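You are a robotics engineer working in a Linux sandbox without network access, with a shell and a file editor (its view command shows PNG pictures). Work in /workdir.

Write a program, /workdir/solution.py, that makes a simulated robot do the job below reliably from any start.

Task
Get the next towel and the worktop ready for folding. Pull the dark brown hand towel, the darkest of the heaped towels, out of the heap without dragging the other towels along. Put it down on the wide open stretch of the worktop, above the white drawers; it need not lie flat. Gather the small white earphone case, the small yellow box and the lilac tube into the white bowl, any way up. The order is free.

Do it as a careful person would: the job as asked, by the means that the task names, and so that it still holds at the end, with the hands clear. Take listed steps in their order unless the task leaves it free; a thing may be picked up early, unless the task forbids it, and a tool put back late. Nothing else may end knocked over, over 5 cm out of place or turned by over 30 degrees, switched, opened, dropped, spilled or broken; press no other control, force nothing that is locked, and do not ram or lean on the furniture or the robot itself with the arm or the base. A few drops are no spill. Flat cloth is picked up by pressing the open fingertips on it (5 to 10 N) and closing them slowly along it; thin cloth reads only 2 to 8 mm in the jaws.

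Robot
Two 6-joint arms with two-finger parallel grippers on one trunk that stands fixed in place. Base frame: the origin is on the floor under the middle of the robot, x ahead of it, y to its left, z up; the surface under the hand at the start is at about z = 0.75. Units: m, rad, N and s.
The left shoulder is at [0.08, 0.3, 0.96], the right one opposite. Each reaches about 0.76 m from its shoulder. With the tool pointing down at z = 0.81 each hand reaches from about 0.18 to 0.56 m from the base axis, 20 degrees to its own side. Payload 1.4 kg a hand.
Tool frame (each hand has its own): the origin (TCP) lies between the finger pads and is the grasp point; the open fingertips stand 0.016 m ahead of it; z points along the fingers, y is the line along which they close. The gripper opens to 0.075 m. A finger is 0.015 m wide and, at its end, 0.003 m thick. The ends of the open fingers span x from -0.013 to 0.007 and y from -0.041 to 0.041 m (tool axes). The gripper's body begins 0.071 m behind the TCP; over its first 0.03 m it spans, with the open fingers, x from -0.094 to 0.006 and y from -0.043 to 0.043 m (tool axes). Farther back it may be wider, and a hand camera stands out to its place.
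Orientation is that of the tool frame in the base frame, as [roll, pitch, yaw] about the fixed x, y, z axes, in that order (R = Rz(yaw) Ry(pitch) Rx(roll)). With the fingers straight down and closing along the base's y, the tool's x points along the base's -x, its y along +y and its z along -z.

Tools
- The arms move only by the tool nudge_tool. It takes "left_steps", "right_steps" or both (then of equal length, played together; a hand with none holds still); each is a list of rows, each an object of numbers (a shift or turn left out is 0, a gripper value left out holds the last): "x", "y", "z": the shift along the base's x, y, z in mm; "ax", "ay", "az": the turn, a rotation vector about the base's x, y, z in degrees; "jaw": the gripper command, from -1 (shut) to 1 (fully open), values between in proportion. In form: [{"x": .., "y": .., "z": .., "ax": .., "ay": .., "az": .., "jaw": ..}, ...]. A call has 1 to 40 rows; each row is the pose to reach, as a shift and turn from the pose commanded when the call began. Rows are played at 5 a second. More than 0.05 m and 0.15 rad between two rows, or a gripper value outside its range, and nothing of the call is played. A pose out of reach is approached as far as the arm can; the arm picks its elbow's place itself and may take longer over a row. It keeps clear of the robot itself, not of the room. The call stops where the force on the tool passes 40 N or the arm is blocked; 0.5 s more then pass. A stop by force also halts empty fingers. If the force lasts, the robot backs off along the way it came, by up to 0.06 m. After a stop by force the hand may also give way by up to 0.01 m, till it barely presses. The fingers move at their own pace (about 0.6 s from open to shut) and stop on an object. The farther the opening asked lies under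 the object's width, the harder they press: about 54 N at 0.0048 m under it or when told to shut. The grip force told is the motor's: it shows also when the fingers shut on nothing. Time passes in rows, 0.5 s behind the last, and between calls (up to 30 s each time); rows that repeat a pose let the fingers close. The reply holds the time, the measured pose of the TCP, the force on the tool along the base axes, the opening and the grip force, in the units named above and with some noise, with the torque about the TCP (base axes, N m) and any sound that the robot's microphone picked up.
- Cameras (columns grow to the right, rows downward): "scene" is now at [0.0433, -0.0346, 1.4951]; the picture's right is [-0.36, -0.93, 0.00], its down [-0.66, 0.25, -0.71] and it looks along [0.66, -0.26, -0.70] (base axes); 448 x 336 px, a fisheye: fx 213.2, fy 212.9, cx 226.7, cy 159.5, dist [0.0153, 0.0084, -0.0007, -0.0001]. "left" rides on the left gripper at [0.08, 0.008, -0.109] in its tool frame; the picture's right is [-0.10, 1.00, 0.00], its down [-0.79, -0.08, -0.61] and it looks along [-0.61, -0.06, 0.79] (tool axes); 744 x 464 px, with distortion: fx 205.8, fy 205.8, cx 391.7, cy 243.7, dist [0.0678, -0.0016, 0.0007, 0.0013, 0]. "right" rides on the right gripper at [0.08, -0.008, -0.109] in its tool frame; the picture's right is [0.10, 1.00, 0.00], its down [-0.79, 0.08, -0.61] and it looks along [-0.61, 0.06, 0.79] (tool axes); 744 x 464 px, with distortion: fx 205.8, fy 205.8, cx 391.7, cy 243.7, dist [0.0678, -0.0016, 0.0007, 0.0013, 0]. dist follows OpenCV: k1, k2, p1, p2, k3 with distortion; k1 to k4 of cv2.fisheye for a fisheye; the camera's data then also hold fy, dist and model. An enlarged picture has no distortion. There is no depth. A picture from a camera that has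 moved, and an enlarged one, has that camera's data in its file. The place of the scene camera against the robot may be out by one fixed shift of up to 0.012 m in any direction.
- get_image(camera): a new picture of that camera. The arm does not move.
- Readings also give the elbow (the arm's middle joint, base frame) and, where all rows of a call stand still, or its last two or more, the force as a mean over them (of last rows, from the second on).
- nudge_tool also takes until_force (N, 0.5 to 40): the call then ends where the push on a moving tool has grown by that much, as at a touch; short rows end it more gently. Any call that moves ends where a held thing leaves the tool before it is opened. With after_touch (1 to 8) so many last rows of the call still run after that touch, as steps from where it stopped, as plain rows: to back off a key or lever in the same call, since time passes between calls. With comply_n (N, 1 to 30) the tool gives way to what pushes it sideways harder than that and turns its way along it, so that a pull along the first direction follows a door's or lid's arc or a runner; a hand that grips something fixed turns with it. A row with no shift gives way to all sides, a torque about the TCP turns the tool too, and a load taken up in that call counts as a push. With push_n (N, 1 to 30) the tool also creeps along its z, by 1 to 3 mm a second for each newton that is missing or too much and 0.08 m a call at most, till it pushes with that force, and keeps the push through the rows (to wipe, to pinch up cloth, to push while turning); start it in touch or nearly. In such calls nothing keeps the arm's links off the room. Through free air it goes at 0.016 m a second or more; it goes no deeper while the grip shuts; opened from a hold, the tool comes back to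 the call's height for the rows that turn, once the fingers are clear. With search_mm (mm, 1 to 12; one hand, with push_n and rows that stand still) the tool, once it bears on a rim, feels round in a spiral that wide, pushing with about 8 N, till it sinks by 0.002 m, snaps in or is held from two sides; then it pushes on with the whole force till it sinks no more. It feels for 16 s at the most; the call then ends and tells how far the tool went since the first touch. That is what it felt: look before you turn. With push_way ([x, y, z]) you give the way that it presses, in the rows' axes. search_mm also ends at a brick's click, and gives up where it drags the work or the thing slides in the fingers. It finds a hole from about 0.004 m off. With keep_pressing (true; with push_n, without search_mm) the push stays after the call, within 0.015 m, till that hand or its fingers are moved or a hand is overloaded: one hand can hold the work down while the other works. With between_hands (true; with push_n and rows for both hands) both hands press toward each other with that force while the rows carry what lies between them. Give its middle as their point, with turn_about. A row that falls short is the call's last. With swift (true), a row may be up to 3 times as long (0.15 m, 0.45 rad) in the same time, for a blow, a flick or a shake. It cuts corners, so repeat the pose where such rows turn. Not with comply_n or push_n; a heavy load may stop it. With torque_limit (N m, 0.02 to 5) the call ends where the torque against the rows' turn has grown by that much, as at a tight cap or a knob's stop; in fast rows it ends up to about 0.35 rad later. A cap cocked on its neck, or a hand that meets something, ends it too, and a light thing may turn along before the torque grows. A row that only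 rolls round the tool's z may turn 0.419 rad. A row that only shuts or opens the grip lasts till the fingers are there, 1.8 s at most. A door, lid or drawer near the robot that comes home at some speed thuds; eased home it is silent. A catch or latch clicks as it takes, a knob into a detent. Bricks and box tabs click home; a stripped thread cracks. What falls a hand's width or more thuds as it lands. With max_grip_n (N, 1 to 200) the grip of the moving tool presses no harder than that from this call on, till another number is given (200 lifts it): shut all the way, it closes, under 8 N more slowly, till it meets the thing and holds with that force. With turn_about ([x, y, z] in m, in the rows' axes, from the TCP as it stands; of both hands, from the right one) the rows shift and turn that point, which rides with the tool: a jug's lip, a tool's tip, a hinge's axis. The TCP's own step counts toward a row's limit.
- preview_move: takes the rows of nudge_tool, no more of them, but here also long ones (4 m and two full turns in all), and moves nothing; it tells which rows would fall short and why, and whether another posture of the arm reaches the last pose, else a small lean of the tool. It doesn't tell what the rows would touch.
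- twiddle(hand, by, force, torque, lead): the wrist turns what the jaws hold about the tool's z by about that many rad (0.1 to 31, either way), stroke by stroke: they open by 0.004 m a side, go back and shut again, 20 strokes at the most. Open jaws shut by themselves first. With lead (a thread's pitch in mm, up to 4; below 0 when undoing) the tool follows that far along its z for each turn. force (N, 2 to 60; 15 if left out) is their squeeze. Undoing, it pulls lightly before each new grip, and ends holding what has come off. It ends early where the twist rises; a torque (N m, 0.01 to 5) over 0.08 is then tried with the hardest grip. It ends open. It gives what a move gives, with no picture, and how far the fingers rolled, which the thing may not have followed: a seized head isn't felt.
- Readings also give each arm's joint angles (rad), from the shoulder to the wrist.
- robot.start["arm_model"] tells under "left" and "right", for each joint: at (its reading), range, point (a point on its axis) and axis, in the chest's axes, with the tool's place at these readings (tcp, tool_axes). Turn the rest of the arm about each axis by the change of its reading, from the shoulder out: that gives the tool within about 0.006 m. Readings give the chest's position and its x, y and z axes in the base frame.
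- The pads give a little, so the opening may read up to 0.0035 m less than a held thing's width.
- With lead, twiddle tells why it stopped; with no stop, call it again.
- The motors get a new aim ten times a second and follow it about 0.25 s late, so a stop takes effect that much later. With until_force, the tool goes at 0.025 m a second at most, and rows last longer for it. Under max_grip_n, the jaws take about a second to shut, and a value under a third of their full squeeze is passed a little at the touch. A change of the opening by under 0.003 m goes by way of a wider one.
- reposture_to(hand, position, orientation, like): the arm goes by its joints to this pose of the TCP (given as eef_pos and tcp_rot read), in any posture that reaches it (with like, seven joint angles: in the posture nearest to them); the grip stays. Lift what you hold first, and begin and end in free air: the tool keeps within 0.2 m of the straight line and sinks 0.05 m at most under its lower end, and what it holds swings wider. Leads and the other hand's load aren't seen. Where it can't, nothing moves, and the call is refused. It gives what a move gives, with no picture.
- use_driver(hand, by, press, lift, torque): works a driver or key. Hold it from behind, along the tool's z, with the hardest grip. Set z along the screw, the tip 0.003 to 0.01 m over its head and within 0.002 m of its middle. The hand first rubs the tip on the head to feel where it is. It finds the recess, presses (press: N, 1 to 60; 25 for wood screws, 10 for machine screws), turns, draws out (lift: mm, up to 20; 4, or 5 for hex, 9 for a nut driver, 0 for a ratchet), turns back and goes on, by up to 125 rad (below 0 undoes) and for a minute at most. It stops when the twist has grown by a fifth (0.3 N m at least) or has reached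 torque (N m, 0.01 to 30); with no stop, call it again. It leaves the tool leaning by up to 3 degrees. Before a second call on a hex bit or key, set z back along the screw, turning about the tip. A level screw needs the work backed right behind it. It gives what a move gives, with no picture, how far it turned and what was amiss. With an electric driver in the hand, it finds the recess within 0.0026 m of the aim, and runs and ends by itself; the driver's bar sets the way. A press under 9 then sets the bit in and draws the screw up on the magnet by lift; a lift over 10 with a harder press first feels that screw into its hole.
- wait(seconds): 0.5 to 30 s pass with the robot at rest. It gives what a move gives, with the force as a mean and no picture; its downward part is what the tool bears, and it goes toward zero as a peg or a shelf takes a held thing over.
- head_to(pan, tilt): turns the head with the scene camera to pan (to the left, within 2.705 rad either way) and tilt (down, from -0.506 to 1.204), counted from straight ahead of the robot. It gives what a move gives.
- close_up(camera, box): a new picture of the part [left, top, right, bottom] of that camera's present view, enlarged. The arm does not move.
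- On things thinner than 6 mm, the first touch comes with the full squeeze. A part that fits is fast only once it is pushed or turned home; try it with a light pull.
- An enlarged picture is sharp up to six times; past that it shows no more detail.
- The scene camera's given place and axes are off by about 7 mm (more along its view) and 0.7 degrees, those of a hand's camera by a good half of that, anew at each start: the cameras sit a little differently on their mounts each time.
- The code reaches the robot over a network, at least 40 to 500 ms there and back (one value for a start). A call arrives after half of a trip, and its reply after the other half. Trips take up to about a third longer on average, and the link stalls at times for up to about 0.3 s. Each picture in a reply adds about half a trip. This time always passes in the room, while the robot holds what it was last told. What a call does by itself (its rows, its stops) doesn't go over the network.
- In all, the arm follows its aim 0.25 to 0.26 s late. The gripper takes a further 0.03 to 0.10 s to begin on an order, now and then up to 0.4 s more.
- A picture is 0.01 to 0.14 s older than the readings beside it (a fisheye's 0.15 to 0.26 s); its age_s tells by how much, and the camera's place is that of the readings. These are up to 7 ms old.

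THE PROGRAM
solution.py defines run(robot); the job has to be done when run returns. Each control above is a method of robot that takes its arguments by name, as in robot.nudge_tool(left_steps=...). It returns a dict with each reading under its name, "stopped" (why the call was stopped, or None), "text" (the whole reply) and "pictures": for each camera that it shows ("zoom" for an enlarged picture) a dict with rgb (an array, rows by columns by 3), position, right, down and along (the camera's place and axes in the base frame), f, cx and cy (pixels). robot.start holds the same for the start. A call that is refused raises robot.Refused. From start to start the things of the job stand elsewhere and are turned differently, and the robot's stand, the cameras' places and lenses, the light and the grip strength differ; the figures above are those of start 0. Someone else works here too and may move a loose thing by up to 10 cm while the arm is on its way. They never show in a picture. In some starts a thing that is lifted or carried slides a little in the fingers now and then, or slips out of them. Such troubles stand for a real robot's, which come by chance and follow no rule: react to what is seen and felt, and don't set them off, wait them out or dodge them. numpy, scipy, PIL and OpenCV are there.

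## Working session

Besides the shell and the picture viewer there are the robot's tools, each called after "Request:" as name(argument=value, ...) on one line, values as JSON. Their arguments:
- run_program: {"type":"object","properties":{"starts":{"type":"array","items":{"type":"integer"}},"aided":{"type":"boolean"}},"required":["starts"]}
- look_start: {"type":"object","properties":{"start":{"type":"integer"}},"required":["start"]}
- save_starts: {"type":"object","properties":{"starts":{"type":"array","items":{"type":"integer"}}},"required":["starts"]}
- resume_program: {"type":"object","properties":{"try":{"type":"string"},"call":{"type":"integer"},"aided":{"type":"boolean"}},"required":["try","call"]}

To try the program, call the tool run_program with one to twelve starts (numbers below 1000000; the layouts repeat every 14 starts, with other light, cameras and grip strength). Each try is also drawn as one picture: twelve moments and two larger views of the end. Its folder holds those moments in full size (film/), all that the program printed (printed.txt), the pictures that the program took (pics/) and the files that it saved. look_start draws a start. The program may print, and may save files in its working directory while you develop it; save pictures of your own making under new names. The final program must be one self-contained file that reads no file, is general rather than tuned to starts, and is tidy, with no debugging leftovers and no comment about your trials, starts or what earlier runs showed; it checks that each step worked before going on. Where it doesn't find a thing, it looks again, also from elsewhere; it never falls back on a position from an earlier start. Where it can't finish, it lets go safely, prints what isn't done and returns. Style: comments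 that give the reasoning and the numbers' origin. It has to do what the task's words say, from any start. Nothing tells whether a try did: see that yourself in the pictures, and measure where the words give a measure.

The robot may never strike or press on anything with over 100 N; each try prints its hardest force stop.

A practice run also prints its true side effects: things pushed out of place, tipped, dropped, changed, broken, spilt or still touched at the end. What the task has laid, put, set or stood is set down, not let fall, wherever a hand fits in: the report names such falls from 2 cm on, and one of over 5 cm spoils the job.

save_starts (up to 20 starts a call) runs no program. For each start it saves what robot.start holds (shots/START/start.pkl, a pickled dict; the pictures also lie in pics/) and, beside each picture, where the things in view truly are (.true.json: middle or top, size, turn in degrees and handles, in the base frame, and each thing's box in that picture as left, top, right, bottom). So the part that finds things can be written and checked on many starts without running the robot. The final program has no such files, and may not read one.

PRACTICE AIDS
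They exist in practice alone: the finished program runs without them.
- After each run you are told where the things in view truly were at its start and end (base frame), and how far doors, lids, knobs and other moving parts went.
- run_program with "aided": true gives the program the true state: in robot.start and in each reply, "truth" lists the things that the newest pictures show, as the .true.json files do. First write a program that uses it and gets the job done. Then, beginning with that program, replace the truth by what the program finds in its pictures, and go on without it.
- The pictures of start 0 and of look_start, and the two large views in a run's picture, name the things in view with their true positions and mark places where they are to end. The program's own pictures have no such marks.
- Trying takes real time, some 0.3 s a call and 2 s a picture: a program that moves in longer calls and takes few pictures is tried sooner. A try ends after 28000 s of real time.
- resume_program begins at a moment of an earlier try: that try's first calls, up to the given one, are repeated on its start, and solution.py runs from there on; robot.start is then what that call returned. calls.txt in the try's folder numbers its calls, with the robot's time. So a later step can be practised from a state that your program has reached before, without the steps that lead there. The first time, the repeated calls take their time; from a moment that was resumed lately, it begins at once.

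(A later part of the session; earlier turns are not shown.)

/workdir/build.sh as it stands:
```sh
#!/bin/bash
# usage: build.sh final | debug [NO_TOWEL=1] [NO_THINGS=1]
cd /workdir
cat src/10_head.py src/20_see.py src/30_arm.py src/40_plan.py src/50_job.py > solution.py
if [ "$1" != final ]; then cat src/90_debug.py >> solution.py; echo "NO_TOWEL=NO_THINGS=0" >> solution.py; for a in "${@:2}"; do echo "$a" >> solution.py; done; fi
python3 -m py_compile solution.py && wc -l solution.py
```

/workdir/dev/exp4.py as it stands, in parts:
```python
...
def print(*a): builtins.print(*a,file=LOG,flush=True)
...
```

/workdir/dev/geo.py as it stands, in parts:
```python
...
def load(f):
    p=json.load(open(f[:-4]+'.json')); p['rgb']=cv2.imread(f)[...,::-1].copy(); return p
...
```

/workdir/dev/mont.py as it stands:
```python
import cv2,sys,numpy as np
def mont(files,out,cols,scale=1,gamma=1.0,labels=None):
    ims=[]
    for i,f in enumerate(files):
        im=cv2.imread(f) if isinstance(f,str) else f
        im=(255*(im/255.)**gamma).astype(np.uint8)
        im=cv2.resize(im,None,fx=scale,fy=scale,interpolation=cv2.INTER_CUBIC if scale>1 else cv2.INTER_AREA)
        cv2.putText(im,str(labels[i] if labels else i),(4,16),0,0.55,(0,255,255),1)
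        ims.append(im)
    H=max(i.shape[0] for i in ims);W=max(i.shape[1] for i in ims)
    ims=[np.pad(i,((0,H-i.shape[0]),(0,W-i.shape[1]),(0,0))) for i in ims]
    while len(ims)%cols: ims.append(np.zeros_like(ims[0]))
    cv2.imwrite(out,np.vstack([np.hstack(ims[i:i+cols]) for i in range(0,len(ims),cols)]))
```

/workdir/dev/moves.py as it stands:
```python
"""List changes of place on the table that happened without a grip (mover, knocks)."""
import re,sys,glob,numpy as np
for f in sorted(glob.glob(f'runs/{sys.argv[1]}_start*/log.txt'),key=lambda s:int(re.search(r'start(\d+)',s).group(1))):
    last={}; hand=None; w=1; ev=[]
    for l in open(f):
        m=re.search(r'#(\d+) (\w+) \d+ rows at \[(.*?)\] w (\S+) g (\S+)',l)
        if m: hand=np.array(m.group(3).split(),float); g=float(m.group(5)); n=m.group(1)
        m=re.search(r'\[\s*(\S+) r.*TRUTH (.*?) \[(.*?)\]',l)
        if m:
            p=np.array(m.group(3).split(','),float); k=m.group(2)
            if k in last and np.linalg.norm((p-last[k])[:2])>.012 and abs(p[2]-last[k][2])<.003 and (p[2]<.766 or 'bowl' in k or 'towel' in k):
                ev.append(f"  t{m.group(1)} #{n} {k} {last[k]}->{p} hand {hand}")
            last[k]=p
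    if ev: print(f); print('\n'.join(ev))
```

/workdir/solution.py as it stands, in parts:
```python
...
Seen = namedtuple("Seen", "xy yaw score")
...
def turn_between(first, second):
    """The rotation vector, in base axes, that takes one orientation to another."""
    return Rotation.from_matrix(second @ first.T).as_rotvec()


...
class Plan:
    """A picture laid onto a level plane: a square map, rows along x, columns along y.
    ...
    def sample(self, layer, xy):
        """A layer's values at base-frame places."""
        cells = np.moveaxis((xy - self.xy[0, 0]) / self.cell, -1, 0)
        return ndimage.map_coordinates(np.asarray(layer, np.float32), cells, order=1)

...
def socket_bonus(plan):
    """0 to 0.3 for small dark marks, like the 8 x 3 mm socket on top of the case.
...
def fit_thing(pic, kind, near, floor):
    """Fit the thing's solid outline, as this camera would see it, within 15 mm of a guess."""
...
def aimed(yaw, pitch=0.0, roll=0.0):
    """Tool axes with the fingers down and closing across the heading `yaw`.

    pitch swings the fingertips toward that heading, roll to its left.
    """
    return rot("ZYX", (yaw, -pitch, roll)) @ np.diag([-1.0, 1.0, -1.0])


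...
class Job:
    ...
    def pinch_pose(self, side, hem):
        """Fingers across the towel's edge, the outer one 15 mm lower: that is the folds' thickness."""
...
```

```bash
cd /workdir && sed -n '/find_hem/,$p' runs/011_start33/log.txt | grep -v "TRUTH \(slate\|dark mauve\|mauve\)" | cut -c1-330 | head -70; grep -c PREVIEW runs/011_start*/log.txt
```

```text
[ 150.2 r  293] find_hem pic [ 0.402 -0.375] 0.400 -> ([ 0.306 -0.649], 2.154, 3.404)
[ 151.8 r  294] #150 head_to {'pan': -0.3, 'tilt': 0.9}
[ 151.8 r  298] #151 get_image {'camera': 'scene'}
[ 151.8 r  298] choose_spot  right -> [ 0.585 -0.365]
[ 153.0 r  299] #152 right 1 rows at [ 0.036 -0.6    1.012] w 0.0751 g 0.1 F [0.5, -1.4, 0.5]  
[ 155.3 r  302] #154 right 8 rows at [ 0.312 -0.601  0.915] w 0.0751 g 0.0 F [-4.0, 3.8, -0.7]  
[ 155.3 r  306] #155 get_image {'camera': 'right'}
[ 155.3 r  306] find_hem pic [ 0.306 -0.649] 0.080 -> ([ 0.32 -0.67], 2.168, 3.349)
[ 156.5 r  307] #157 right 2 rows at [ 0.327 -0.641  0.853] w 0.0751 g 0.1 F [-3.2, 4.1, -0.2]  
[ 156.5 r  311] #158 get_image {'camera': 'right'}
[ 156.5 r  311] find_hem pic [ 0.32 -0.67] 0.050 -> ([ 0.314 -0.667], 2.181, 3.275)
[ 159.2 r  344] #160 right 9 rows at [ 0.318 -0.671  0.777] w 0.0751 g 0.0 F [-1.1, 2.2, 8.3]  
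[ 162.2 r  574] #161 right 6 rows at [ 0.306 -0.682  0.782] w 0.0103 g 56.9 F [0.6, -2.2, 9.4]  
[ 167.8 r 1157] #163 right 1 rows at [ 0.312 -0.672  1.127] w 0.0497 g 0.1 F [3.1, -4.3, 4.1]  
[ 167.8 r 1157]       TRUTH dark brown hand towel [0.34, -0.667, 0.806] yaw None tilt None
[ 167.8 r 1161] #164 PREVIEW right hand would fall short: row 1, 2, 3, 4, 5, 6, 7 (row 1: joint 4 at its end (1 is at the shoulder); short by 0.018 m and 0.017 rad; no clear posture reaches the last pose from here; it does with the tool turned by [-0.419, -0.314, -0.105] rad about the base axes)
[ 168.7 r 1177] #165 right 7 rows at [ 0.324 -0.689  1.164] w 0.0497 g 0.1 F [-2.0, 3.3, -4.9]  
[ 170.3 r 1181] #166 wait {'seconds': 1}
[ 172.8 r 1185] #168 right 9 rows at [ 0.025 -0.582  0.999] w 0.0497 g 0.0 F [0.6, -3.3, 2.1]  
[ 174.0 r 1188] #169 head_to {'pan': np.float64(-0.5578306759868641), 'tilt': 0.85}
[ 174.0 r 1190] #170 close_up {'camera': 'scene', 'box': [117, 50, 337, 270]}
[ 174.0 r 1190] towel_lies_at  [ 0.585 -0.365] -> False
[ 175.4 r 1191] #171 head_to {'pan': -0.75, 'tilt': 0.85}
[ 175.4 r 1193] #172 close_up {'camera': 'scene', 'box': [117, 50, 337, 270]}
[ 175.4 r 1193] find_hem pic [ 0.402 -0.375] 0.400 -> ([ 0.401 -0.643], 1.927, 3.163)
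[ 176.7 r 1194] #173 right 1 rows at [ 0.025 -0.58   0.998] w 0.0745 g 0.1 F [0.6, -3.8, 1.7]  
[ 179.6 r 1198] #175 right 11 rows at [ 0.403 -0.593  0.898] w 0.0745 g 0.0 F [-1.3, 0.0, -1.7]  
[ 179.6 r 1200] #176 get_image {'camera': 'right'}
[ 179.6 r 1200] find_hem pic [ 0.401 -0.643] 0.080 -> ([ 0.381 -0.622], 2.434, 2.073)
[ 181.4 r 1205] #178 right 5 rows at [ 0.374 -0.588  0.849] w 0.0745 g 0.0 F [9.2, -7.5, -0.9]  
[ 181.4 r 1207] #179 get_image {'camera': 'right'}
[ 181.4 r 1207] find_hem pic [ 0.381 -0.622] 0.050 -> ([ 0.378 -0.616], 2.487, 2.360)
[ 184.1 r 1262] #181 right 9 rows at [ 0.383 -0.621  0.788] w 0.0745 g 0.0 F [1.4, 1.3, 9.1]  
[ 184.1 r 1262]       TRUTH dark brown hand towel [0.344, -0.668, 0.798] yaw None tilt None
[ 187.8 r 1361] #182 right 6 rows at [ 0.379 -0.622  0.78 ] w 0.0094 g 60.5 F [0.9, -0.4, 6.7]  
[ 187.8 r 1361]       TRUTH dark brown hand towel [0.347, -0.664, 0.799] yaw None tilt None
[ 187.8 r 1362] #183 PREVIEW right hand would fall short: row 11, 12, 13, 14, 15, 16, 17, 18, 19, 20 (row 11: joint 4 at its end (1 is at the shoulder); short by 0.02 m and 0.017 rad; no clear posture reaches the last pose from here; it does with the tool turned by [-0.035, -0.227, 0.122] rad about the base axes)
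[ 190.7 r 1435] #184 right 20 rows at [ 0.398 -0.638  0.979] w 0.009 g 59.1 F [-4.6, 5.6, -8.1]  
[ 190.7 r 1435]       TRUTH dark brown hand towel [0.359, -0.665, 0.826] yaw None tilt None
[ 192.2 r 1448] #185 wait {'seconds': 1}
[ 194.3 r 1501] #187 right 7 rows at [ 0.38  -0.622  0.806] w 0.0088 g 58.9 F [5.9, -7.0, 0.3]  
[ 194.3 r 1501]       TRUTH dark brown hand towel [0.358, -0.654, 0.787] yaw None tilt None
[ 195.8 r 1525] #188 right 1 rows at [ 0.384 -0.618  0.805] w 0.05 g 0.0 F [4.5, -4.1, 1.1]  
[ 195.8 r 1525]       TRUTH dark brown hand towel [0.354, -0.657, 0.787] yaw None tilt None
[ 197.7 r 1544] #190 right 6 rows at [ 0.342 -0.576  0.951] w 0.05 g 0.2 F [6.3, -7.6, 2.4]  
[ 197.7 r 1544]       TRUTH dark brown hand towel [0.358, -0.654, 0.787] yaw None tilt None
[ 200.2 r 1547] #192 right 9 rows at [ 0.019 -0.584  1.024] w 0.05 g 0.0 F [-0.4, 1.0, -1.2]  
[ 201.4 r 1548] #193 head_to {'pan': np.float64(-0.5578306759868641), 'tilt': 0.85}
[ 201.4 r 1550] #194 close_up {'camera': 'scene', 'box': [117, 50, 337, 270]}
[ 201.4 r 1550] towel_lies_at  [ 0.585 -0.365] -> False
[ 202.9 r 1551] #195 head_to {'pan': -0.75, 'tilt': 0.85}
[ 202.9 r 1553] #196 close_up {'camera': 'scene', 'box': [117, 50, 337, 270]}
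[ 202.9 r 1553] find_hem pic [ 0.402 -0.375] 0.400 -> ([ 0.473 -0.733], 1.641, 3.355)
[ 204.2 r 1554] #197 right 1 rows at [ 0.018 -0.584  1.024] w 0.0751 g 0.0 F [-1.1, -2.9, 0.7]  
[ 207.3 r 1558] #199 right 12 rows at [ 0.423 -0.64   0.913] w 0.0751 g 0.1 F [-6.9, 6.5, -1.9]  
[ 207.3 r 1560] #200 get_image {'camera': 'right'}
[ 207.3 r 1560] find_hem pic [ 0.473 -0.733] 0.080 -> ([ 0.473 -0.774], 1.394, 2.843)
[ 208.8 r 1563] #202 right 3 rows at [ 0.449 -0.726  0.84 ] w 0.0751 g 0.2 F [-8.4, 11.3, -0.6]  
[ 208.8 r 1565] #203 get_image {'camera': 'right'}
[ 208.8 r 1565] find_hem pic [ 0.473 -0.774] 0.050 -> ([ 0.46  -0.793], 1.386, 2.469)
[ 209.9 r 1575] #205 right 1 rows at [ 0.437 -0.737  0.825] w 0.0749 g 0.1 F [2.2, -1.5, 0.6]  
[ 209.9 r 1579] #206 get_image {'camera': 'right'}
[ 209.9 r 1579] find_hem pic [ 0.46  -0.793] 0.050 -> ([ 0.459 -0.782], 1.522, 2.743)
[ 209.9 r 1584] #207 PREVIEW right hand would fall short: row 4, 5, 6, 7, 8 (row 4: the arm is stretched; short by 0.008 m and 0.017 rad; another posture of the arm reaches the last pose)
[ 211.7 r 1597] #208 right 10 rows at [ 0.458 -0.78   0.837] w 0.0751 g 0.1 F [-3.3, 6.2, 1.1]  
[ 213.2 r 1608] #209 wait {'seconds': 1}
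[ 214.6 r 1632] #210 right 1 rows at [ 0.446 -0.767  0.8  ] w 0.05 g 0.1 F [-0.8, 1.6, -3.2]  
[ 216.7 r 1643] #212 right 7 rows at [ 0.413 -0.732  0.939] w 0.05 g 0.2 F [5.4, -7.0, 2.7]  
[ 219.6 r 1647] #214 right 11 rows at [ 0.032 -0.599  1.006] w 0.05 g 0.0 F [-1.1, -6.7, 2.5]  
[ 220.8 r 1649] #215 head_to {'pan': np.float64(-0.5578306759868641), 'tilt': 0.85}
runs/011_start29/log.txt:0
runs/011_start30/log.txt:0
runs/011_start33/log.txt:3
runs/011_start35/log.txt:0
runs/011_start36/log.txt:0
runs/011_start37/log.txt:0
runs/011_start4/log.txt:0
runs/011_start40/log.txt:0
runs/011_start41/log.txt:0
runs/011_start46/log.txt:0
runs/011_start60/log.txt:0
runs/011_start74/log.txt:0
```

```bash
cd /workdir && sed -n '158,170p' runs/011_start33/calls.txt; cat runs/011_start33/printed.txt; for s in 4 46 60 74 29 30 35 36 37 40 41; do echo -n "$s: "; sed -n '/find_hem/,$p' runs/011_start$s/log.txt | grep "rows at" | sed -n '5,7p' | sed 's/F .*//' | cut -c1-90 | tr '\n' ' '; echo; done
```

```text
158 156.6 s get_image
159 156.8 s preview_move
160 159.2 s nudge_tool
161 162.2 s nudge_tool
162 162.3 s preview_move
163 167.8 s nudge_tool
164 167.9 s preview_move
165 168.7 s nudge_tool
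166 170.3 s wait
167 170.4 s preview_move
168 172.8 s nudge_tool
169 174.0 s head_to
170 174.1 s close_up
white earphone case: the white earphone case does not lie still
solution.py:643: RuntimeWarning: invalid value encountered in arccos
  pitch = np.arccos(-pose.axes[2, 2]) if pose else np.inf
brown towel: the right arm fell short
brown towel: the right arm fell short
brown towel: the right arm fell short
Done.
4: [ 121.3 r  432] #93 right 6 rows at [ 0.684 -0.288  0.785] w 0.0085 g 46.0  [ 126.4 r  784] #95 right 20 rows at [ 0.63  -0.286  1.145] w 0.0083 g 44.2  [ 128.8 r  871] #97 right 7 rows at [ 0.57  -0.287  1.283] w 0.0083 g 45.2  
46: [ 155.7 r  541] #122 right 6 rows at [ 0.679 -0.28   0.783] w 0.0047 g 8.5  [ 160.6 r  867] #124 right 20 rows at [ 0.625 -0.279  1.173] w 0.0043 g 7.5  [ 163.2 r 1012] #126 right 6 rows at [ 0.571 -0.281  1.29 ] w 0.0043 g 8.2  
60: [ 173.0 r  486] #110 right 6 rows at [ 0.672 -0.293  0.785] w 0.0094 g 50.6  [ 178.4 r  836] #112 right 20 rows at [ 0.621 -0.291  1.163] w 0.0092 g 49.1  [ 181.2 r  892] #114 right 6 rows at [ 0.566 -0.292  1.28 ] w 0.0092 g 48.9  
74: [ 127.2 r  373] #97 right 6 rows at [ 0.677 -0.288  0.785] w 0.0084 g 52.5  [ 132.3 r  838] #99 right 20 rows at [ 0.625 -0.284  1.164] w 0.0079 g 49.2  [ 134.4 r  934] #101 right 6 rows at [ 0.569 -0.285  1.284] w 0.0079 g 49.2  
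29: [ 105.9 r  366] #95 right 6 rows at [ 0.416 -0.625  0.782] w 0.0125 g 52.0  [ 110.7 r  730] #97 right 20 rows at [ 0.421 -0.618  1.18 ] w 0.0122 g 49.4  [ 112.4 r  770] #99 right 5 rows at [ 0.423 -0.618  1.288] w 0.0122 g 49.2  
30: [ 137.0 r  472] #98 right 6 rows at [ 0.295 -0.667  0.783] w 0.0148 g 45.6  [ 142.1 r  823] #100 right 20 rows at [ 0.302 -0.654  1.175] w 0.0137 g 41.1  [ 144.3 r  845] #102 right 5 rows at [ 0.303 -0.653  1.286] w 0.0137 g 40.2  
35: [ 133.2 r  378] #112 right 6 rows at [ 0.379 -0.667  0.781] w 0.0112 g 55.5  [ 137.9 r  764] #114 right 20 rows at [ 0.388 -0.657  1.174] w 0.01 g 49.6  [ 139.7 r  788] #116 right 5 rows at [ 0.388 -0.655  1.284] w 0.01 g 49.8  
36: [ 144.9 r  405] #105 right 6 rows at [ 0.339 -0.625  0.781] w 0.0127 g 56.0  [ 150.0 r  786] #107 right 20 rows at [ 0.343 -0.617  1.181] w 0.0124 g 53.4  [ 152.0 r  815] #109 right 5 rows at [ 0.344 -0.618  1.29 ] w 0.0124 g 52.9  
37: [ 119.2 r  521] #108 right 6 rows at [ 0.335 -0.613  0.778] w 0.0127 g 56.2  [ 123.8 r  979] #110 right 20 rows at [ 0.34  -0.605  1.171] w 0.0125 g 53.3  [ 125.5 r 1025] #112 right 5 rows at [ 0.339 -0.604  1.285] w 0.0125 g 53.3  
40: [ 134.2 r  444] #121 right 6 rows at [ 0.342 -0.631  0.779] w 0.0133 g 49.6  [ 138.8 r  775] #123 right 20 rows at [ 0.35  -0.618  1.178] w 0.0125 g 48.5  [ 140.5 r  809] #125 right 5 rows at [ 0.351 -0.617  1.286] w 0.0125 g 49.0  
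41: [ 121.0 r  448] #102 right 6 rows at [ 0.319 -0.636  0.772] w 0.0064 g 19.8  [ 125.6 r  794] #104 right 20 rows at [ 0.322 -0.623  1.173] w 0.0064 g 18.9  [ 127.2 r  893] #106 right 5 rows at [ 0.322 -0.62   1.284] w 0.0062 g 17.8  
```

```bash
cd /workdir && ./build.sh final >/dev/null && ls runs/011_start33/pics | grep right.json | tail -12 && python3 - <<'E'
import json,glob,numpy as np
from solution import *
np.set_printoptions(precision=3,suppress=True)
fs=sorted(glob.glob('runs/011_start33/pics/*_right.json'))
def cam(f):
    j=json.load(open(f)); return np.array([j['right'],j['down'],j['along']]).T, np.array(j['position'])
import pickle
C0,p0=cam(fs[0])
R0=aimed(0)   # start pose is about straight down
M=R0.T@C0
for f,(xy,yaw) in zip(fs[-9:],[((.306,-.649),2.154),((.32,-.67),2.168),((.401,-.643),1.927),((.381,-.622),2.434),((.473,-.733),1.641),((.473,-.774),1.394),((.46,-.793),1.386)]):
    C,p=cam(f); P=Job.pinch_pose(None,'right',Seen(np.array(xy),yaw,0))
    print(f[-14:],p,turn_between(P.axes,C@M.T))
E
sed -n '/#215/,$p' runs/011_start33/log.txt | cut -c1-200 | grep -v "TRUTH \(slate\|dark mauve\|mauve\)"
```

```text
145_right.json
148_right.json
155_right.json
179_right.json
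182_right.json
203_right.json
206_right.json
230_right.json
233_right.json
236_right.json
253_right.json
256_right.json
179_right.json [ 0.268 -0.511  1.005] [ 0.012  0.007 -0.   ]
182_right.json [ 0.281 -0.55   0.943] [ 0.01   0.012 -0.009]
203_right.json [ 0.375 -0.508  1.001] [ 0.129  0.022 -0.016]
206_right.json [ 0.319 -0.519  0.953] [ 0.112  0.109 -0.038]
230_right.json [ 0.392 -0.529  0.985] [ 0.122 -0.024  0.018]
233_right.json [ 0.43  -0.61   0.909] [ 0.102 -0.04   0.037]
236_right.json [ 0.419 -0.62   0.891] [ 0.129 -0.032  0.038]
[ 220.8 r 1649] #215 head_to {'pan': np.float64(-0.5578306759868641), 'tilt': 0.85}
[ 220.8 r 1650] #216 close_up {'camera': 'scene', 'box': [117, 50, 337, 270]}
[ 220.8 r 1650] towel_lies_at  [ 0.585 -0.365] -> False
[ 222.2 r 1651] #217 head_to {'pan': -0.75, 'tilt': 0.85}
[ 222.2 r 1652] #218 close_up {'camera': 'scene', 'box': [117, 50, 337, 270]}
[ 222.2 r 1652] find_hem pic [ 0.402 -0.375] 0.400 -> ([ 0.406 -0.558], 2.128, 3.225)
[ 223.4 r 1653] #219 right 1 rows at [ 0.032 -0.598  1.006] w 0.0751 g 0.0 F [-0.3, 0.4, -0.6]  
[ 226.3 r 1656] #221 right 11 rows at [ 0.401 -0.517  0.914] w 0.0751 g 0.0 F [-7.3, 3.9, -2.4]  
[ 226.3 r 1658] #222 get_image {'camera': 'right'}
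[ 226.3 r 1658] find_hem pic [ 0.406 -0.558] 0.080 -> ([ 0.425 -0.571], 2.201, 3.217)
[ 227.6 r 1659] #224 right 2 rows at [ 0.427 -0.545  0.853] w 0.0751 g 0.0 F [-6.0, 4.2, -0.6]  
[ 227.6 r 1660] #225 get_image {'camera': 'right'}
[ 227.6 r 1660] find_hem pic [ 0.425 -0.571] 0.050 -> ([ 0.411 -0.565], 2.169, 3.189)
[ 230.3 r 1668] #227 right 9 rows at [ 0.417 -0.569  0.776] w 0.0751 g 0.0 F [1.6, 0.4, 8.8]  
[ 233.4 r 1685] #228 right 6 rows at [ 0.406 -0.576  0.78 ] w 0.0088 g 34.5 F [2.2, -2.1, 10.8]  
[ 233.4 r 1685]       TRUTH dark brown hand towel [0.361, -0.653, 0.785] yaw None tilt None
[ 238.1 r 1772] #230 right 20 rows at [ 0.416 -0.568  1.178] w 0.0079 g 28.5 F [1.5, -1.9, 0.4]  
[ 238.1 r 1772]       TRUTH dark brown hand towel [0.413, -0.589, 0.934] yaw None tilt None
[ 239.8 r 1807] #232 right 5 rows at [ 0.413 -0.568  1.292] w 0.0077 g 28.2 F [4.2, -3.4, 8.5]  
[ 239.8 r 1807]       TRUTH dark brown hand towel [0.441, -0.588, 1.033] yaw None tilt None
[ 242.1 r 1816] #234 right 8 rows at [ 0.495 -0.359  1.295] w 0.0076 g 27.4 F [-3.1, 0.0, -7.0]  
[ 242.1 r 1816]       TRUTH dark brown hand towel [0.531, -0.355, 1.036] yaw None tilt None
[ 242.1 r 1817]       TRUTH dark brown hand towel [0.532, -0.351, 1.037] yaw None tilt None
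[ 246.8 r 1836] #236 right 20 rows at [ 0.552 -0.363  0.841] w 0.0076 g 26.8 F [13.9, -2.0, -1.0]  
[ 246.8 r 1836]       TRUTH dark brown hand towel [0.623, -0.39, 0.779] yaw None tilt None
[ 248.1 r 1844] #238 right 3 rows at [ 0.528 -0.36   0.801] w 0.0076 g 27.5 F [7.7, 0.1, 3.4]  
[ 248.1 r 1844]       TRUTH dark brown hand towel [0.619, -0.389, 0.775] yaw None tilt None
[ 254.6 r 1871] #239 right 1 rows at [ 0.542 -0.361  0.816] w 0.0506 g 0.0 F [1.4, -0.2, 0.4]  
[ 256.5 r 1879] #241 right 6 rows at [ 0.45  -0.35   0.947] w 0.0506 g 0.0 F [5.7, -0.9, 0.4]  
[ 260.0 r 1883] #243 right 14 rows at [ 0.039 -0.602  1.019] w 0.0506 g 0.1 F [0.8, -2.1, 2.1]  
[ 261.2 r 1885] #244 head_to {'pan': np.float64(-0.5578306759868641), 'tilt': 0.85}
[ 261.2 r 1886] #245 close_up {'camera': 'scene', 'box': [117, 50, 337, 270]}
[ 261.2 r 1886] towel_lies_at  [ 0.585 -0.365] -> True
```

```bash
cd /workdir && ls runs/011_start33/pics | grep png | head -14 | tr '\n' ' '; python3 -c "
import sys,glob; sys.path.insert(0,'dev')
from mont import mont
fs=sorted(glob.glob('runs/011_start33/pics/*_right.png'))
mont(fs[1:5],'view/a.png',2,1,0.8,labels=[f[-14:] for f in fs[1:5]])"; grep -v "plan_release\|plan_grasp" runs/011_start33/log.txt | sed -n '/#53 /,/#85 /p' | cut -c1-170
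```

```text
000_left.png 000_right.png 000_scene.png 007_zoom.png 015_right.png 018_right.png 021_right.png 027_right.png 030_right.png 036_right.png 039_right.png 045_right.png 048_right.png 053_right.png [  47.4 r   86] #53 close_up {'camera': 'scene', 'box': [117, 50, 337, 270]}
[  47.4 r   88] find_bowl pic [0.35 0.  ] 0.500 -> ([0.504 0.088], 0.750, 0.801)
[  47.4 r   89] find_thing pic case [0.35 0.  ] 0.500 ([0.504 0.088], 0.750, 0.801) -> ([ 0.248 -0.138], 1.204, 1.199)
[  47.4 r   89] find_thing pic box [0.35 0.  ] 0.500 ([0.504 0.088], 0.750, 0.801) -> ([ 0.338 -0.1  ], 1.414, 0.928)
[  47.4 r   90] find_thing pic tube [0.35 0.  ] 0.500 ([0.504 0.088], 0.750, 0.801) -> ([ 0.42  -0.276], 2.147, 0.903)
[  52.1 r   94] #54 right 1 rows at [ 0.036 -0.599  1.018] w 0.065 g 0.0 F [0.2, -1.7, -0.2]  
[  56.8 r   99] #56 right 20 rows at [ 0.308 -0.219  0.908] w 0.065 g 0.2 F [5.1, 2.5, 1.3]  
[  58.2 r  101] #58 right 4 rows at [ 0.25  -0.141  0.886] w 0.065 g 0.1 F [0.4, 1.5, 1.4]  
[  58.2 r  103] #59 get_image {'camera': 'right'}
[  58.2 r  103] find_thing pic case [ 0.248 -0.138] 0.130 ([0.504 0.088], 0.750, 0.801) -> ([ 0.251 -0.107], 1.257, 0.900)
[  58.2 r  103] find_thing pic box [ 0.338 -0.1  ] 0.040 ([0.504 0.088], 0.750, 0.801) -> None
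[  59.7 r  105] #61 right 1 rows at [ 0.252 -0.11   0.888] w 0.065 g 0.0 F [0.1, -3.0, 1.1]  
[  59.7 r  107] #62 get_image {'camera': 'right'}
[  59.7 r  107] find_thing pic case [ 0.251 -0.107] 0.130 ([0.504 0.088], 0.750, 0.801) -> ([ 0.248 -0.107], 1.152, 0.814)
[  59.7 r  107] find_thing pic box [ 0.338 -0.1  ] 0.040 ([0.504 0.088], 0.750, 0.801) -> ([ 0.34  -0.067], 1.309, 0.584)
[  62.1 r  110] #64 right 5 rows at [ 0.247 -0.108  0.822] w 0.065 g 0.1 F [-3.2, -4.6, 0.8]  
[  62.1 r  111] #65 get_image {'camera': 'right'}
[  62.1 r  111] find_thing pic case [ 0.248 -0.107] 0.040 -> None
[  63.9 r  113] #67 right 3 rows at [ 0.233 -0.123  0.885] w 0.065 g 0.0 F [3.4, 0.5, -2.4]  
[  64.8 r  115] #69 right 1 rows at [ 0.247 -0.108  0.886] w 0.065 g 0.0 F [-3.0, -5.4, -0.6]  
[  64.8 r  117] #70 get_image {'camera': 'right'}
[  64.8 r  117] find_thing pic case [ 0.248 -0.107] 0.130 ([0.504 0.088], 0.750, 0.801) -> ([ 0.244 -0.109], 1.152, 0.952)
[  64.8 r  117] find_thing pic box [ 0.34  -0.067] 0.040 ([0.504 0.088], 0.750, 0.801) -> None
[  67.1 r  119] #72 right 5 rows at [ 0.246 -0.107  0.822] w 0.065 g 0.1 F [0.8, -0.6, 2.6]  
[  67.1 r  121] #73 get_image {'camera': 'right'}
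[  67.1 r  121] find_thing pic case [ 0.244 -0.109] 0.040 -> ([ 0.241 -0.112], 1.309, 0.589)
[  69.5 r  124] #75 right 6 rows at [ 0.243 -0.11   0.771] w 0.0648 g 0.1 F [-1.6, -1.0, 7.6]  
[  69.5 r  127] #76 get_image {'camera': 'right'}
[  69.5 r  128] find_thing pic case [ 0.241 -0.112] 0.040 -> ([ 0.238 -0.115], 1.309, 0.662)
[  69.5 r  128] straddle  right case -> ((P([ 0.241 -0.112  0.767] lean 10 hd 75), 1.309, case, 0.065, 0.554), -0.006)
[  73.5 r  132] #77 right 3 rows at [ 0.249 -0.11   0.771] w 0.0306 g 18.0 F [-0.8, -0.7, 4.2]  
[  73.5 r  132]       TRUTH white earphone case [0.256, -0.138, 0.763] yaw 76.0 tilt 0
[  75.4 r  136] #79 right 6 rows at [ 0.241 -0.115  0.871] w 0.0306 g 17.5 F [3.0, 2.1, -1.3]  
[  75.4 r  136]       TRUTH white earphone case [0.246, -0.142, 0.863] yaw 76.0 tilt 3
[  78.3 r  142] #81 right 11 rows at [0.501 0.066 0.897] w 0.0306 g 16.9 F [-4.0, -2.3, -1.3]  
[  78.3 r  142]       TRUTH white earphone case [0.488, 0.038, 0.858] yaw 29.0 tilt 15
[  78.3 r  144] #82 get_image {'camera': 'right'}
[  78.3 r  145] find_bowl pic [0.504 0.088] 0.120 -> ([0.512 0.119], 0.759, 0.574)
[  78.3 r  145]       TRUTH white earphone case [0.494, 0.043, 0.875] yaw 29.0 tilt 18
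[  80.0 r  146] #84 right 1 rows at [0.496 0.079 0.872] w 0.0306 g 17.5 F [7.0, 6.4, 0.4]  
[  80.0 r  146]       TRUTH white earphone case [0.496, 0.056, 0.852] yaw 29.0 tilt 19
[  80.0 r  148] #85 get_image {'camera': 'right'}
```

View /workdir/view/a.png

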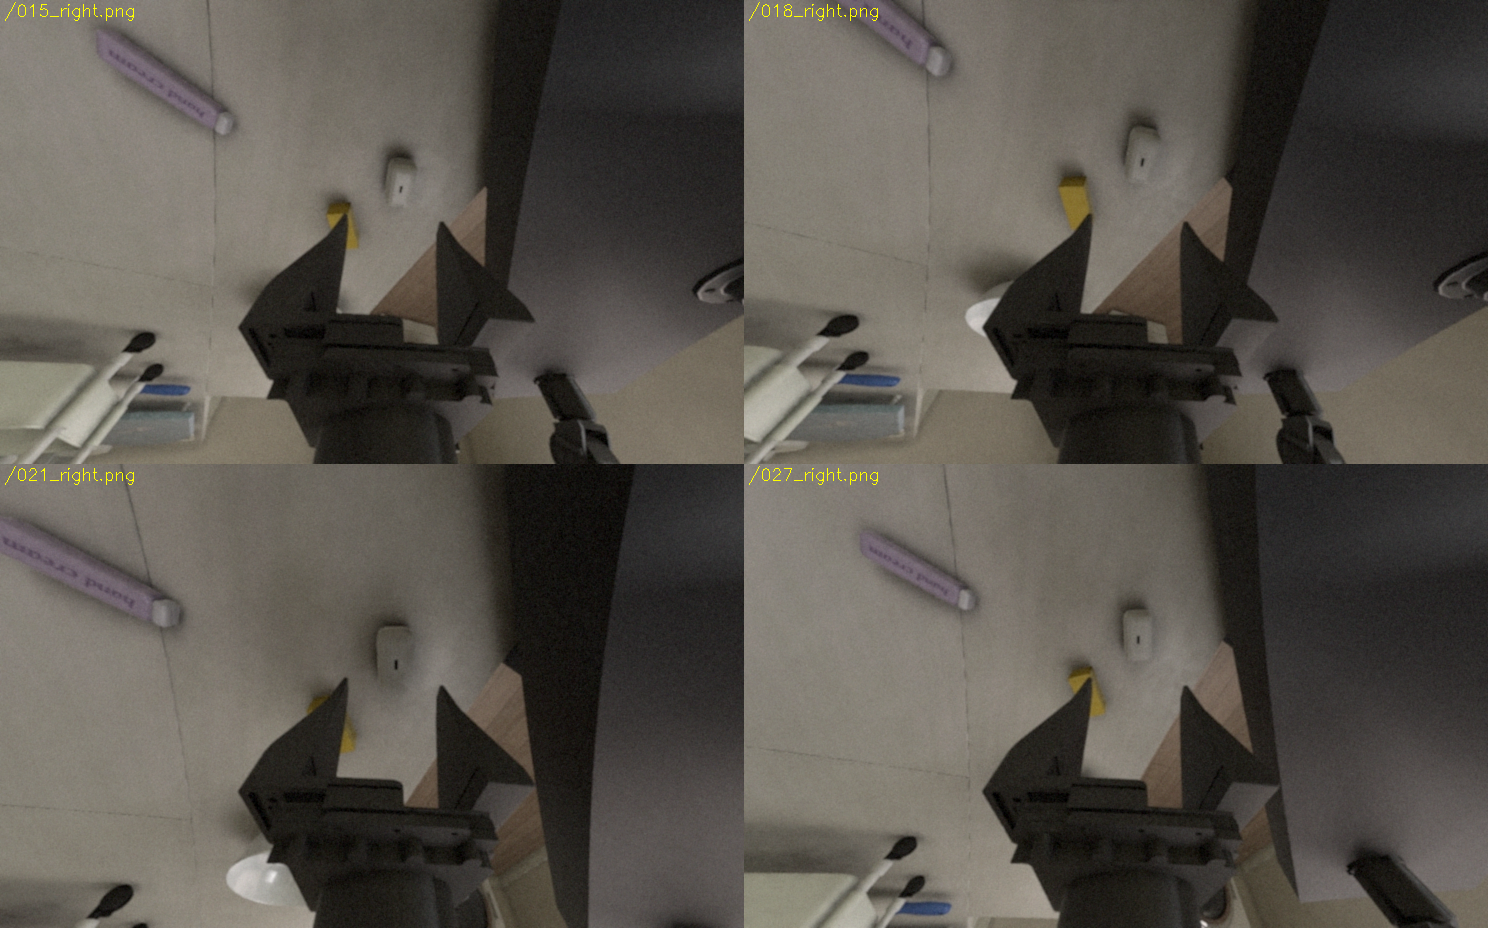

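```bash
cd /workdir && cat dev/geo.py | head -30; python3 - <<'E'
import sys,glob; sys.path.insert(0,'dev')
import solution as S, numpy as np
from geo import load
np.set_printoptions(precision=3,suppress=True)
oc=S.clutter; last={}
def cl(p,s): last['c']=oc(p,s); return last['c']
S.clutter=cl
for n in ('015','018','021','027','030','039','048'):
    pic=load(f'runs/011_start33/pics/{n}_right.png')
    near=np.array([.244,-.109])
    f=S.fit_thing(pic,S.CASE,near,S.TABLE)
    plan=S.Plan(pic,near,.07,.763,.001); 
    print(n,f,'clutter',round(last['c'],4),'socket',S.socket_bonus(plan)[50:90,50:90].max().round(2), 'light at',plan.sample(plan.light,f.xy[None]+[.01,0]))
E
```

```text
import numpy as np, cv2, json, pickle
def project(pic,P):
    P=np.asarray(P,float); d=P-np.asarray(pic['position'])
    x,y,z=d@np.asarray(pic['right']),d@np.asarray(pic['down']),d@np.asarray(pic['along'])
    m=pic.get('model'); fy=pic.get('fy',pic['f'])
    if m=='fisheye':
        r=np.hypot(x,y)+1e-12; t=np.arctan2(r,z); k=pic['dist']
        s=t*(1+k[0]*t**2+k[1]*t**4+k[2]*t**6+k[3]*t**8)/r; u,v=x*s,y*s
    else:
        z=np.where(z>1e-3,z,np.nan); u,v=x/z,y/z
        if m=='radial':
            k1,k2,p1,p2,k3=pic['dist']; r2=u*u+v*v; r2=np.where(r2<6,r2,np.nan); g=1+k1*r2+k2*r2**2+k3*r2**3
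            u,v=u*g+2*p1*u*v+p2*(r2+2*u*u),v*g+p1*(r2+2*v*v)+2*p2*u*v
    return np.stack([pic['cx']+pic['f']*u,pic['cy']+fy*v],-1)
def ortho(pic,x0,x1,y0,y1,z=0.75,res=0.001):
    X,Y=np.meshgrid(np.arange(x1,x0,-res),np.arange(y1,y0,-res),indexing='ij')
    uv=np.nan_to_num(project(pic,np.stack([X,Y,X*0+z],-1)),nan=-99).astype(np.float32)
    return cv2.remap(pic['rgb'],uv[...,0],uv[...,1],cv2.INTER_LINEAR)
def load(f):
    p=json.load(open(f[:-4]+'.json')); p['rgb']=cv2.imread(f)[...,::-1].copy(); return p
def grid(im,x0,x1,y0,y1,res,step=0.1):
    im=im.copy()
    for x in np.arange(np.ceil(x0/step)*step,x1,step):
        r=int((x1-x)/res); cv2.line(im,(0,r),(im.shape[1],r),(0,120,120),1); cv2.putText(im,'%.2f'%x,(2,r-2),0,.4,(255,255,0))
    for y in np.arange(np.ceil(y0/step)*step,y1,step):
        c=int((y1-y)/res); cv2.line(im,(c,0),(c,im.shape[0]),(0,120,120),1); cv2.putText(im,'%.2f'%y,(c+2,12),0,.4,(255,255,0))
    return im
015 Seen(xy=array([ 0.251, -0.106]), yaw=np.float64(1.3089969389957472), score=np.float64(0.8831273913383484)) clutter 0.0081 socket 0.3 light at [-0.175]
018 Seen(xy=array([ 0.249, -0.106]), yaw=np.float64(1.1519173063162573), score=np.float64(0.8188557028770447)) clutter 0.0091 socket 0.3 light at [-0.129]
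021 Seen(xy=array([ 0.242, -0.112]), yaw=np.float64(1.2566370614359172), score=np.float64(0.5110135078430176)) clutter 0.0097 socket 0.3 light at [-0.215]
027 Seen(xy=array([ 0.244, -0.109]), yaw=np.float64(1.1519173063162575), score=np.float64(1.0173864960670471)) clutter 0.0084 socket 0.3 light at [-0.052]
030 Seen(xy=array([ 0.24 , -0.112]), yaw=np.float64(1.3089969389957472), score=np.float64(0.5264967828989029)) clutter 0.0093 socket 0.3 light at [-0.238]
039 Seen(xy=array([ 0.241, -0.111]), yaw=np.float64(1.3089969389957472), score=np.float64(0.5373131381347775)) clutter 0.0102 socket 0.3 light at [-0.203]
048 Seen(xy=array([ 0.24 , -0.111]), yaw=np.float64(1.3089969389957472), score=np.float64(0.5264265537261963)) clutter 0.0093 socket 0.3 light at [-0.187]
```

```bash
cd /workdir && for s in 46 60; do echo == $s; grep -v "plan_release\|plan_grasp\|find_bowl\|get_image\|TRUTH \(slate\|dark\|mauve\)" runs/011_start$s/log.txt | sed -n '/straddle  [a-z]* tube/,/find_hem/p' | sed 's/(\[0[^)]*) ->/->/' | cut -c1-190 | head -36; done; python3 dev/moves.py 011 2>&1 | tail -20
```

```text
== 46
[  81.7 r  142] straddle  left tube -> ((P([0.455 0.044 0.767] lean 10 hd -30), 5.760, tube, 0.055, 0.110), -0.002)
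[  85.4 r  146] #72 left 3 rows at [0.455 0.041 0.776] w 0.0202 g 18.5 F [-0.8, 1.1, 1.0]  
[  87.6 r  150] #74 left 6 rows at [0.452 0.044 0.871] w 0.0212 g 0.0 F [-1.0, 1.3, -3.1]  
[  87.6 r  150]       TRUTH lilac hand cream tube [0.455, 0.036, 0.795] yaw 61.0 tilt 40
[  87.6 r  151]       TRUTH lilac hand cream tube [0.426, 0.063, 0.768] yaw -123.0 tilt 166
[  88.8 r  152] #76 left 8 rows at [0.453 0.043 0.878] w 0.0 g 40.1 F [-5.4, 3.6, -1.4] stopped in row 1 (left hand): the held thing left the tool; the commanded pose is now the measured one
[  88.8 r  152]       TRUTH lilac hand cream tube [0.431, 0.075, 0.758] yaw -102.0 tilt 180
[  90.6 r  154] #77 wait {'seconds': 1}
[  94.3 r  159] #79 left 14 rows at [0.242 0.45  1.017] w 0.0 g 39.8 F [4.4, 2.4, 3.5]  
[  95.5 r  160] #80 head_to {'pan': -0.1, 'tilt': 0.95}
[  95.5 r  162] #81 close_up {'camera': 'scene', 'box': [117, 50, 337, 270]}
[  95.5 r  165] find_thing pic case [0.35 0.  ] 0.500 -> None
[  95.5 r  165] find_thing pic box [0.35 0.  ] 0.500 -> None
[  95.5 r  166] find_thing pic tube [0.35 0.  ] 0.500 -> ([0.435 0.076], 2.932, 0.920)
[ 101.1 r  170] #82 left 1 rows at [0.241 0.45  1.017] w 0.0547 g 0.1 F [0.6, -0.5, 0.0]  
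[ 104.7 r  176] #84 left 13 rows at [0.434 0.077 0.886] w 0.0547 g 0.1 F [5.6, -2.3, 1.3]  
[ 104.7 r  179] find_thing pic tube [0.435 0.076] 0.130 -> ([0.416 0.083], 2.932, 0.926)
[ 107.0 r  181] #87 left 5 rows at [0.415 0.085 0.815] w 0.0547 g 0.1 F [0.4, 0.8, -1.0]  
[ 107.0 r  185] find_thing pic tube [0.416 0.083] 0.040 -> ([0.42  0.084], 2.932, 0.922)
[ 109.5 r  188] #90 left 5 rows at [0.424 0.081 0.775] w 0.0547 g 0.0 F [0.2, 0.4, 1.1]  
[ 109.5 r  191] find_thing pic tube [0.42  0.084] 0.040 -> ([0.422 0.085], 2.932, 0.930)
[ 109.5 r  191] straddle  left tube -> ((P([0.42  0.084 0.766] lean 0 hd -12), 6.074, tube, 0.055, 0.030), -0.003)
[ 113.0 r  194] #92 left 3 rows at [0.422 0.083 0.772] w 0.0205 g 18.6 F [-0.9, 0.8, 0.1]  
[ 115.2 r  199] #94 left 6 rows at [0.419 0.084 0.869] w 0.0205 g 19.0 F [-1.9, 0.3, -2.5]  
[ 115.2 r  199]       TRUTH lilac hand cream tube [0.427, 0.076, 0.854] yaw -102.0 tilt 179
[ 117.5 r  203] #96 left 7 rows at [0.312 0.231 0.892] w 0.0205 g 18.8 F [5.4, -1.2, 0.4]  
[ 117.5 r  203]       TRUTH lilac hand cream tube [0.321, 0.226, 0.879] yaw -99.0 tilt 179
[ 120.5 r  212] #99 left 5 rows at [0.324 0.235 0.833] w 0.0205 g 18.6 F [0.7, -0.6, 1.2]  
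[ 120.5 r  212]       TRUTH lilac hand cream tube [0.334, 0.231, 0.818] yaw -99.0 tilt 179
[ 122.0 r  215] #101 left 3 rows at [0.326 0.235 0.813] w 0.0205 g 19.0 F [0.6, -1.1, 1.3]  
[ 122.0 r  215]       TRUTH lilac hand cream tube [0.336, 0.231, 0.799] yaw -99.0 tilt 179
[ 123.1 r  217] #102 left 1 rows at [0.326 0.235 0.813] w 0.0302 g 0.0 F [-0.8, -0.7, 0.9]  
[ 123.1 r  217]       TRUTH lilac hand cream tube [0.336, 0.234, 0.794] yaw -99.0 tilt 168
[ 125.0 r  220] #104 left 5 rows at [0.296 0.241 0.89 ] w 0.0302 g 0.1 F [0.1, 0.4, -1.6]  
[ 127.6 r  223] #106 left 8 rows at [0.236 0.447 1.02 ] w 0.0302 g 0.0 F [-1.0, -2.2, -4.4]  
[ 128.8 r  226] #107 head_to {'pan': -0.1, 'tilt': 0.95}
== 60
[  92.1 r  148] straddle  left tube -> ((P([0.457 0.039 0.767] lean 10 hd -30), 5.760, tube, 0.055, 0.152), -0.005)
[  96.9 r  151] #63 left 3 rows at [0.458 0.035 0.772] w 0.0 g 0.1 F [-3.2, 1.8, 0.7]  
[  99.4 r  155] #65 left 5 rows at [0.438 0.049 0.882] w 0.0 g 0.0 F [-1.8, 0.2, -4.4]  
[ 103.7 r  160] #67 left 14 rows at [0.24  0.448 1.019] w 0.0 g 0.2 F [4.5, 2.9, 3.5]  
[ 105.1 r  162] #68 head_to {'pan': -0.1, 'tilt': 0.95}
[ 105.1 r  165] #69 close_up {'camera': 'scene', 'box': [117, 50, 337, 270]}
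[ 105.1 r  169] find_thing pic case [0.35 0.  ] 0.500 -> None
[ 105.1 r  170] find_thing pic box [0.35 0.  ] 0.500 -> None
[ 105.1 r  171] find_thing pic tube [0.35 0.  ] 0.500 -> ([0.54  0.095], 2.513, 0.908)
[ 111.1 r  175] #70 left 1 rows at [0.238 0.447 1.018] w 0.0553 g 0.1 F [0.2, -1.4, -0.7]  
[ 115.4 r  182] #72 left 14 rows at [0.536 0.095 0.89 ] w 0.0553 g 0.1 F [3.1, -1.1, 0.3]  
[ 115.4 r  185] find_thing pic tube [0.54  0.095] 0.130 -> ([0.525 0.091], 2.566, 0.923)
[ 118.8 r  188] #75 left 5 rows at [0.528 0.091 0.83 ] w 0.0553 g 0.1 F [3.6, 0.0, 2.5]  
[ 118.8 r  192] find_thing pic tube [0.525 0.091] 0.040 -> ([0.526 0.094], 2.566, 0.910)
[ 122.1 r  195] #78 left 5 rows at [0.525 0.092 0.77 ] w 0.0553 g 0.1 F [2.4, -0.3, 1.4]  
[ 122.1 r  198] find_thing pic tube [0.526 0.094] 0.040 -> ([0.524 0.098], 2.566, 0.774)
[ 122.1 r  198] straddle  left tube -> ((P([0.526 0.094 0.767] lean 20 hd -33), 5.707, tube, 0.055, 0.225), -0.004)
[ 126.3 r  202] #80 left 3 rows at [0.523 0.093 0.767] w 0.0205 g 19.3 F [-1.2, -0.5, 1.0]  
[ 126.3 r  202]       TRUTH lilac hand cream tube [0.533, 0.082, 0.758] yaw 57.0 tilt 1
[ 129.0 r  207] #82 left 6 rows at [0.519 0.094 0.858] w 0.0205 g 18.2 F [-2.7, 2.1, -2.7]  
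[ 129.0 r  207]       TRUTH lilac hand cream tube [0.528, 0.084, 0.848] yaw 57.0 tilt 2
[ 132.4 r  213] #84 left 10 rows at [0.33  0.284 0.882] w 0.0205 g 18.1 F [5.5, -1.1, 0.1]  
[ 132.4 r  213]       TRUTH lilac hand cream tube [0.341, 0.282, 0.874] yaw 81.0 tilt 0
[ 136.3 r  224] #87 left 5 rows at [0.361 0.275 0.819] w 0.0205 g 18.5 F [1.2, 1.7, 1.9]  
[ 136.3 r  224]       TRUTH lilac hand cream tube [0.373, 0.273, 0.811] yaw 80.0 tilt 1
[ 138.4 r  228] #89 left 3 rows at [0.359 0.274 0.805] w 0.0205 g 18.4 F [0.4, 0.3, 6.2]  
[ 138.4 r  228]       TRUTH lilac hand cream tube [0.37, 0.272, 0.796] yaw 80.0 tilt 1
[ 140.1 r  231] #90 left 1 rows at [0.361 0.274 0.803] w 0.0304 g 0.2 F [0.0, 0.1, 2.2]  
[ 140.1 r  231]       TRUTH lilac hand cream tube [0.37, 0.269, 0.795] yaw 80.0 tilt 13
[ 142.6 r  235] #92 left 5 rows at [0.332 0.277 0.884] w 0.0304 g 0.0 F [0.4, -0.9, -3.4]  
[ 142.6 r  235]       TRUTH yellow plaster box [0.347, 0.27, 0.773] yaw 80.0 tilt 13
[ 145.6 r  240] #94 left 8 rows at [0.237 0.45  1.02 ] w 0.0304 g 0.0 F [-1.6, -2.3, -3.5]  
[ 147.2 r  241] #95 head_to {'pan': -0.1, 'tilt': 0.95}
[ 147.2 r  244] #96 close_up {'camera': 'scene', 'box': [117, 50, 337, 270]}
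[ 147.2 r  247] find_thing pic case [0.35 0.  ] 0.500 -> None
[ 147.2 r  247] find_thing pic box [0.35 0.  ] 0.500 -> None
runs/011_start33/log.txt
  t124.5 #129 lilac hand cream tube [ 0.408 -0.261  0.758]->[ 0.419 -0.254  0.759] hand [ 0.428 -0.263  0.769]
runs/011_start35/log.txt
  t18.3 #12 white earphone case [ 0.344 -0.177  0.763]->[ 0.368 -0.222  0.763] hand [ 0.355 -0.169  0.826]
runs/011_start37/log.txt
  t17.1 #12 white earphone case [ 0.249 -0.222  0.763]->[ 0.24  -0.197  0.763] hand [ 0.245 -0.225  0.826]
  t17.1 #12 white earphone case [ 0.24  -0.197  0.763]->[ 0.233 -0.18   0.763] hand [ 0.245 -0.225  0.826]
  t17.1 #12 white earphone case [ 0.233 -0.18   0.763]->[ 0.219 -0.143  0.763] hand [ 0.245 -0.225  0.826]
  t128.3 #114 dark brown hand towel [ 0.368 -0.648  1.17 ]->[ 0.516 -0.344  1.172] hand [ 0.473 -0.337  1.287]
runs/011_start40/log.txt
  t62.1 #57 yellow plaster box [ 0.336 -0.057  0.763]->[ 0.346 -0.064  0.763] hand [ 0.331 -0.085  0.769]
runs/011_start46/log.txt
  t22.0 #12 white earphone case [0.362 0.072 0.764]->[0.318 0.042 0.763] hand [0.362 0.089 0.826]
  t22.0 #12 white earphone case [0.318 0.042 0.763]->[0.307 0.035 0.763] hand [0.362 0.089 0.826]
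  t165.7 #128 dark brown hand towel [ 0.62  -0.277  1.008]->[ 0.52  -0.042  1.006] hand [ 0.51  -0.055  1.289]
runs/011_start60/log.txt
  t92.1 #61 lilac hand cream tube [0.466 0.031 0.758]->[0.537 0.088 0.758] hand [0.459 0.034 0.775]
  t184.3 #116 dark brown hand towel [ 0.543 -0.05   1.128]->[ 0.557 -0.059  1.128] hand [ 0.506 -0.068  1.288]
runs/011_start74/log.txt
  t137.1 #103 dark brown hand towel [ 0.613 -0.284  1.121]->[ 0.532 -0.02   1.122] hand [ 0.498 -0.041  1.288]
```

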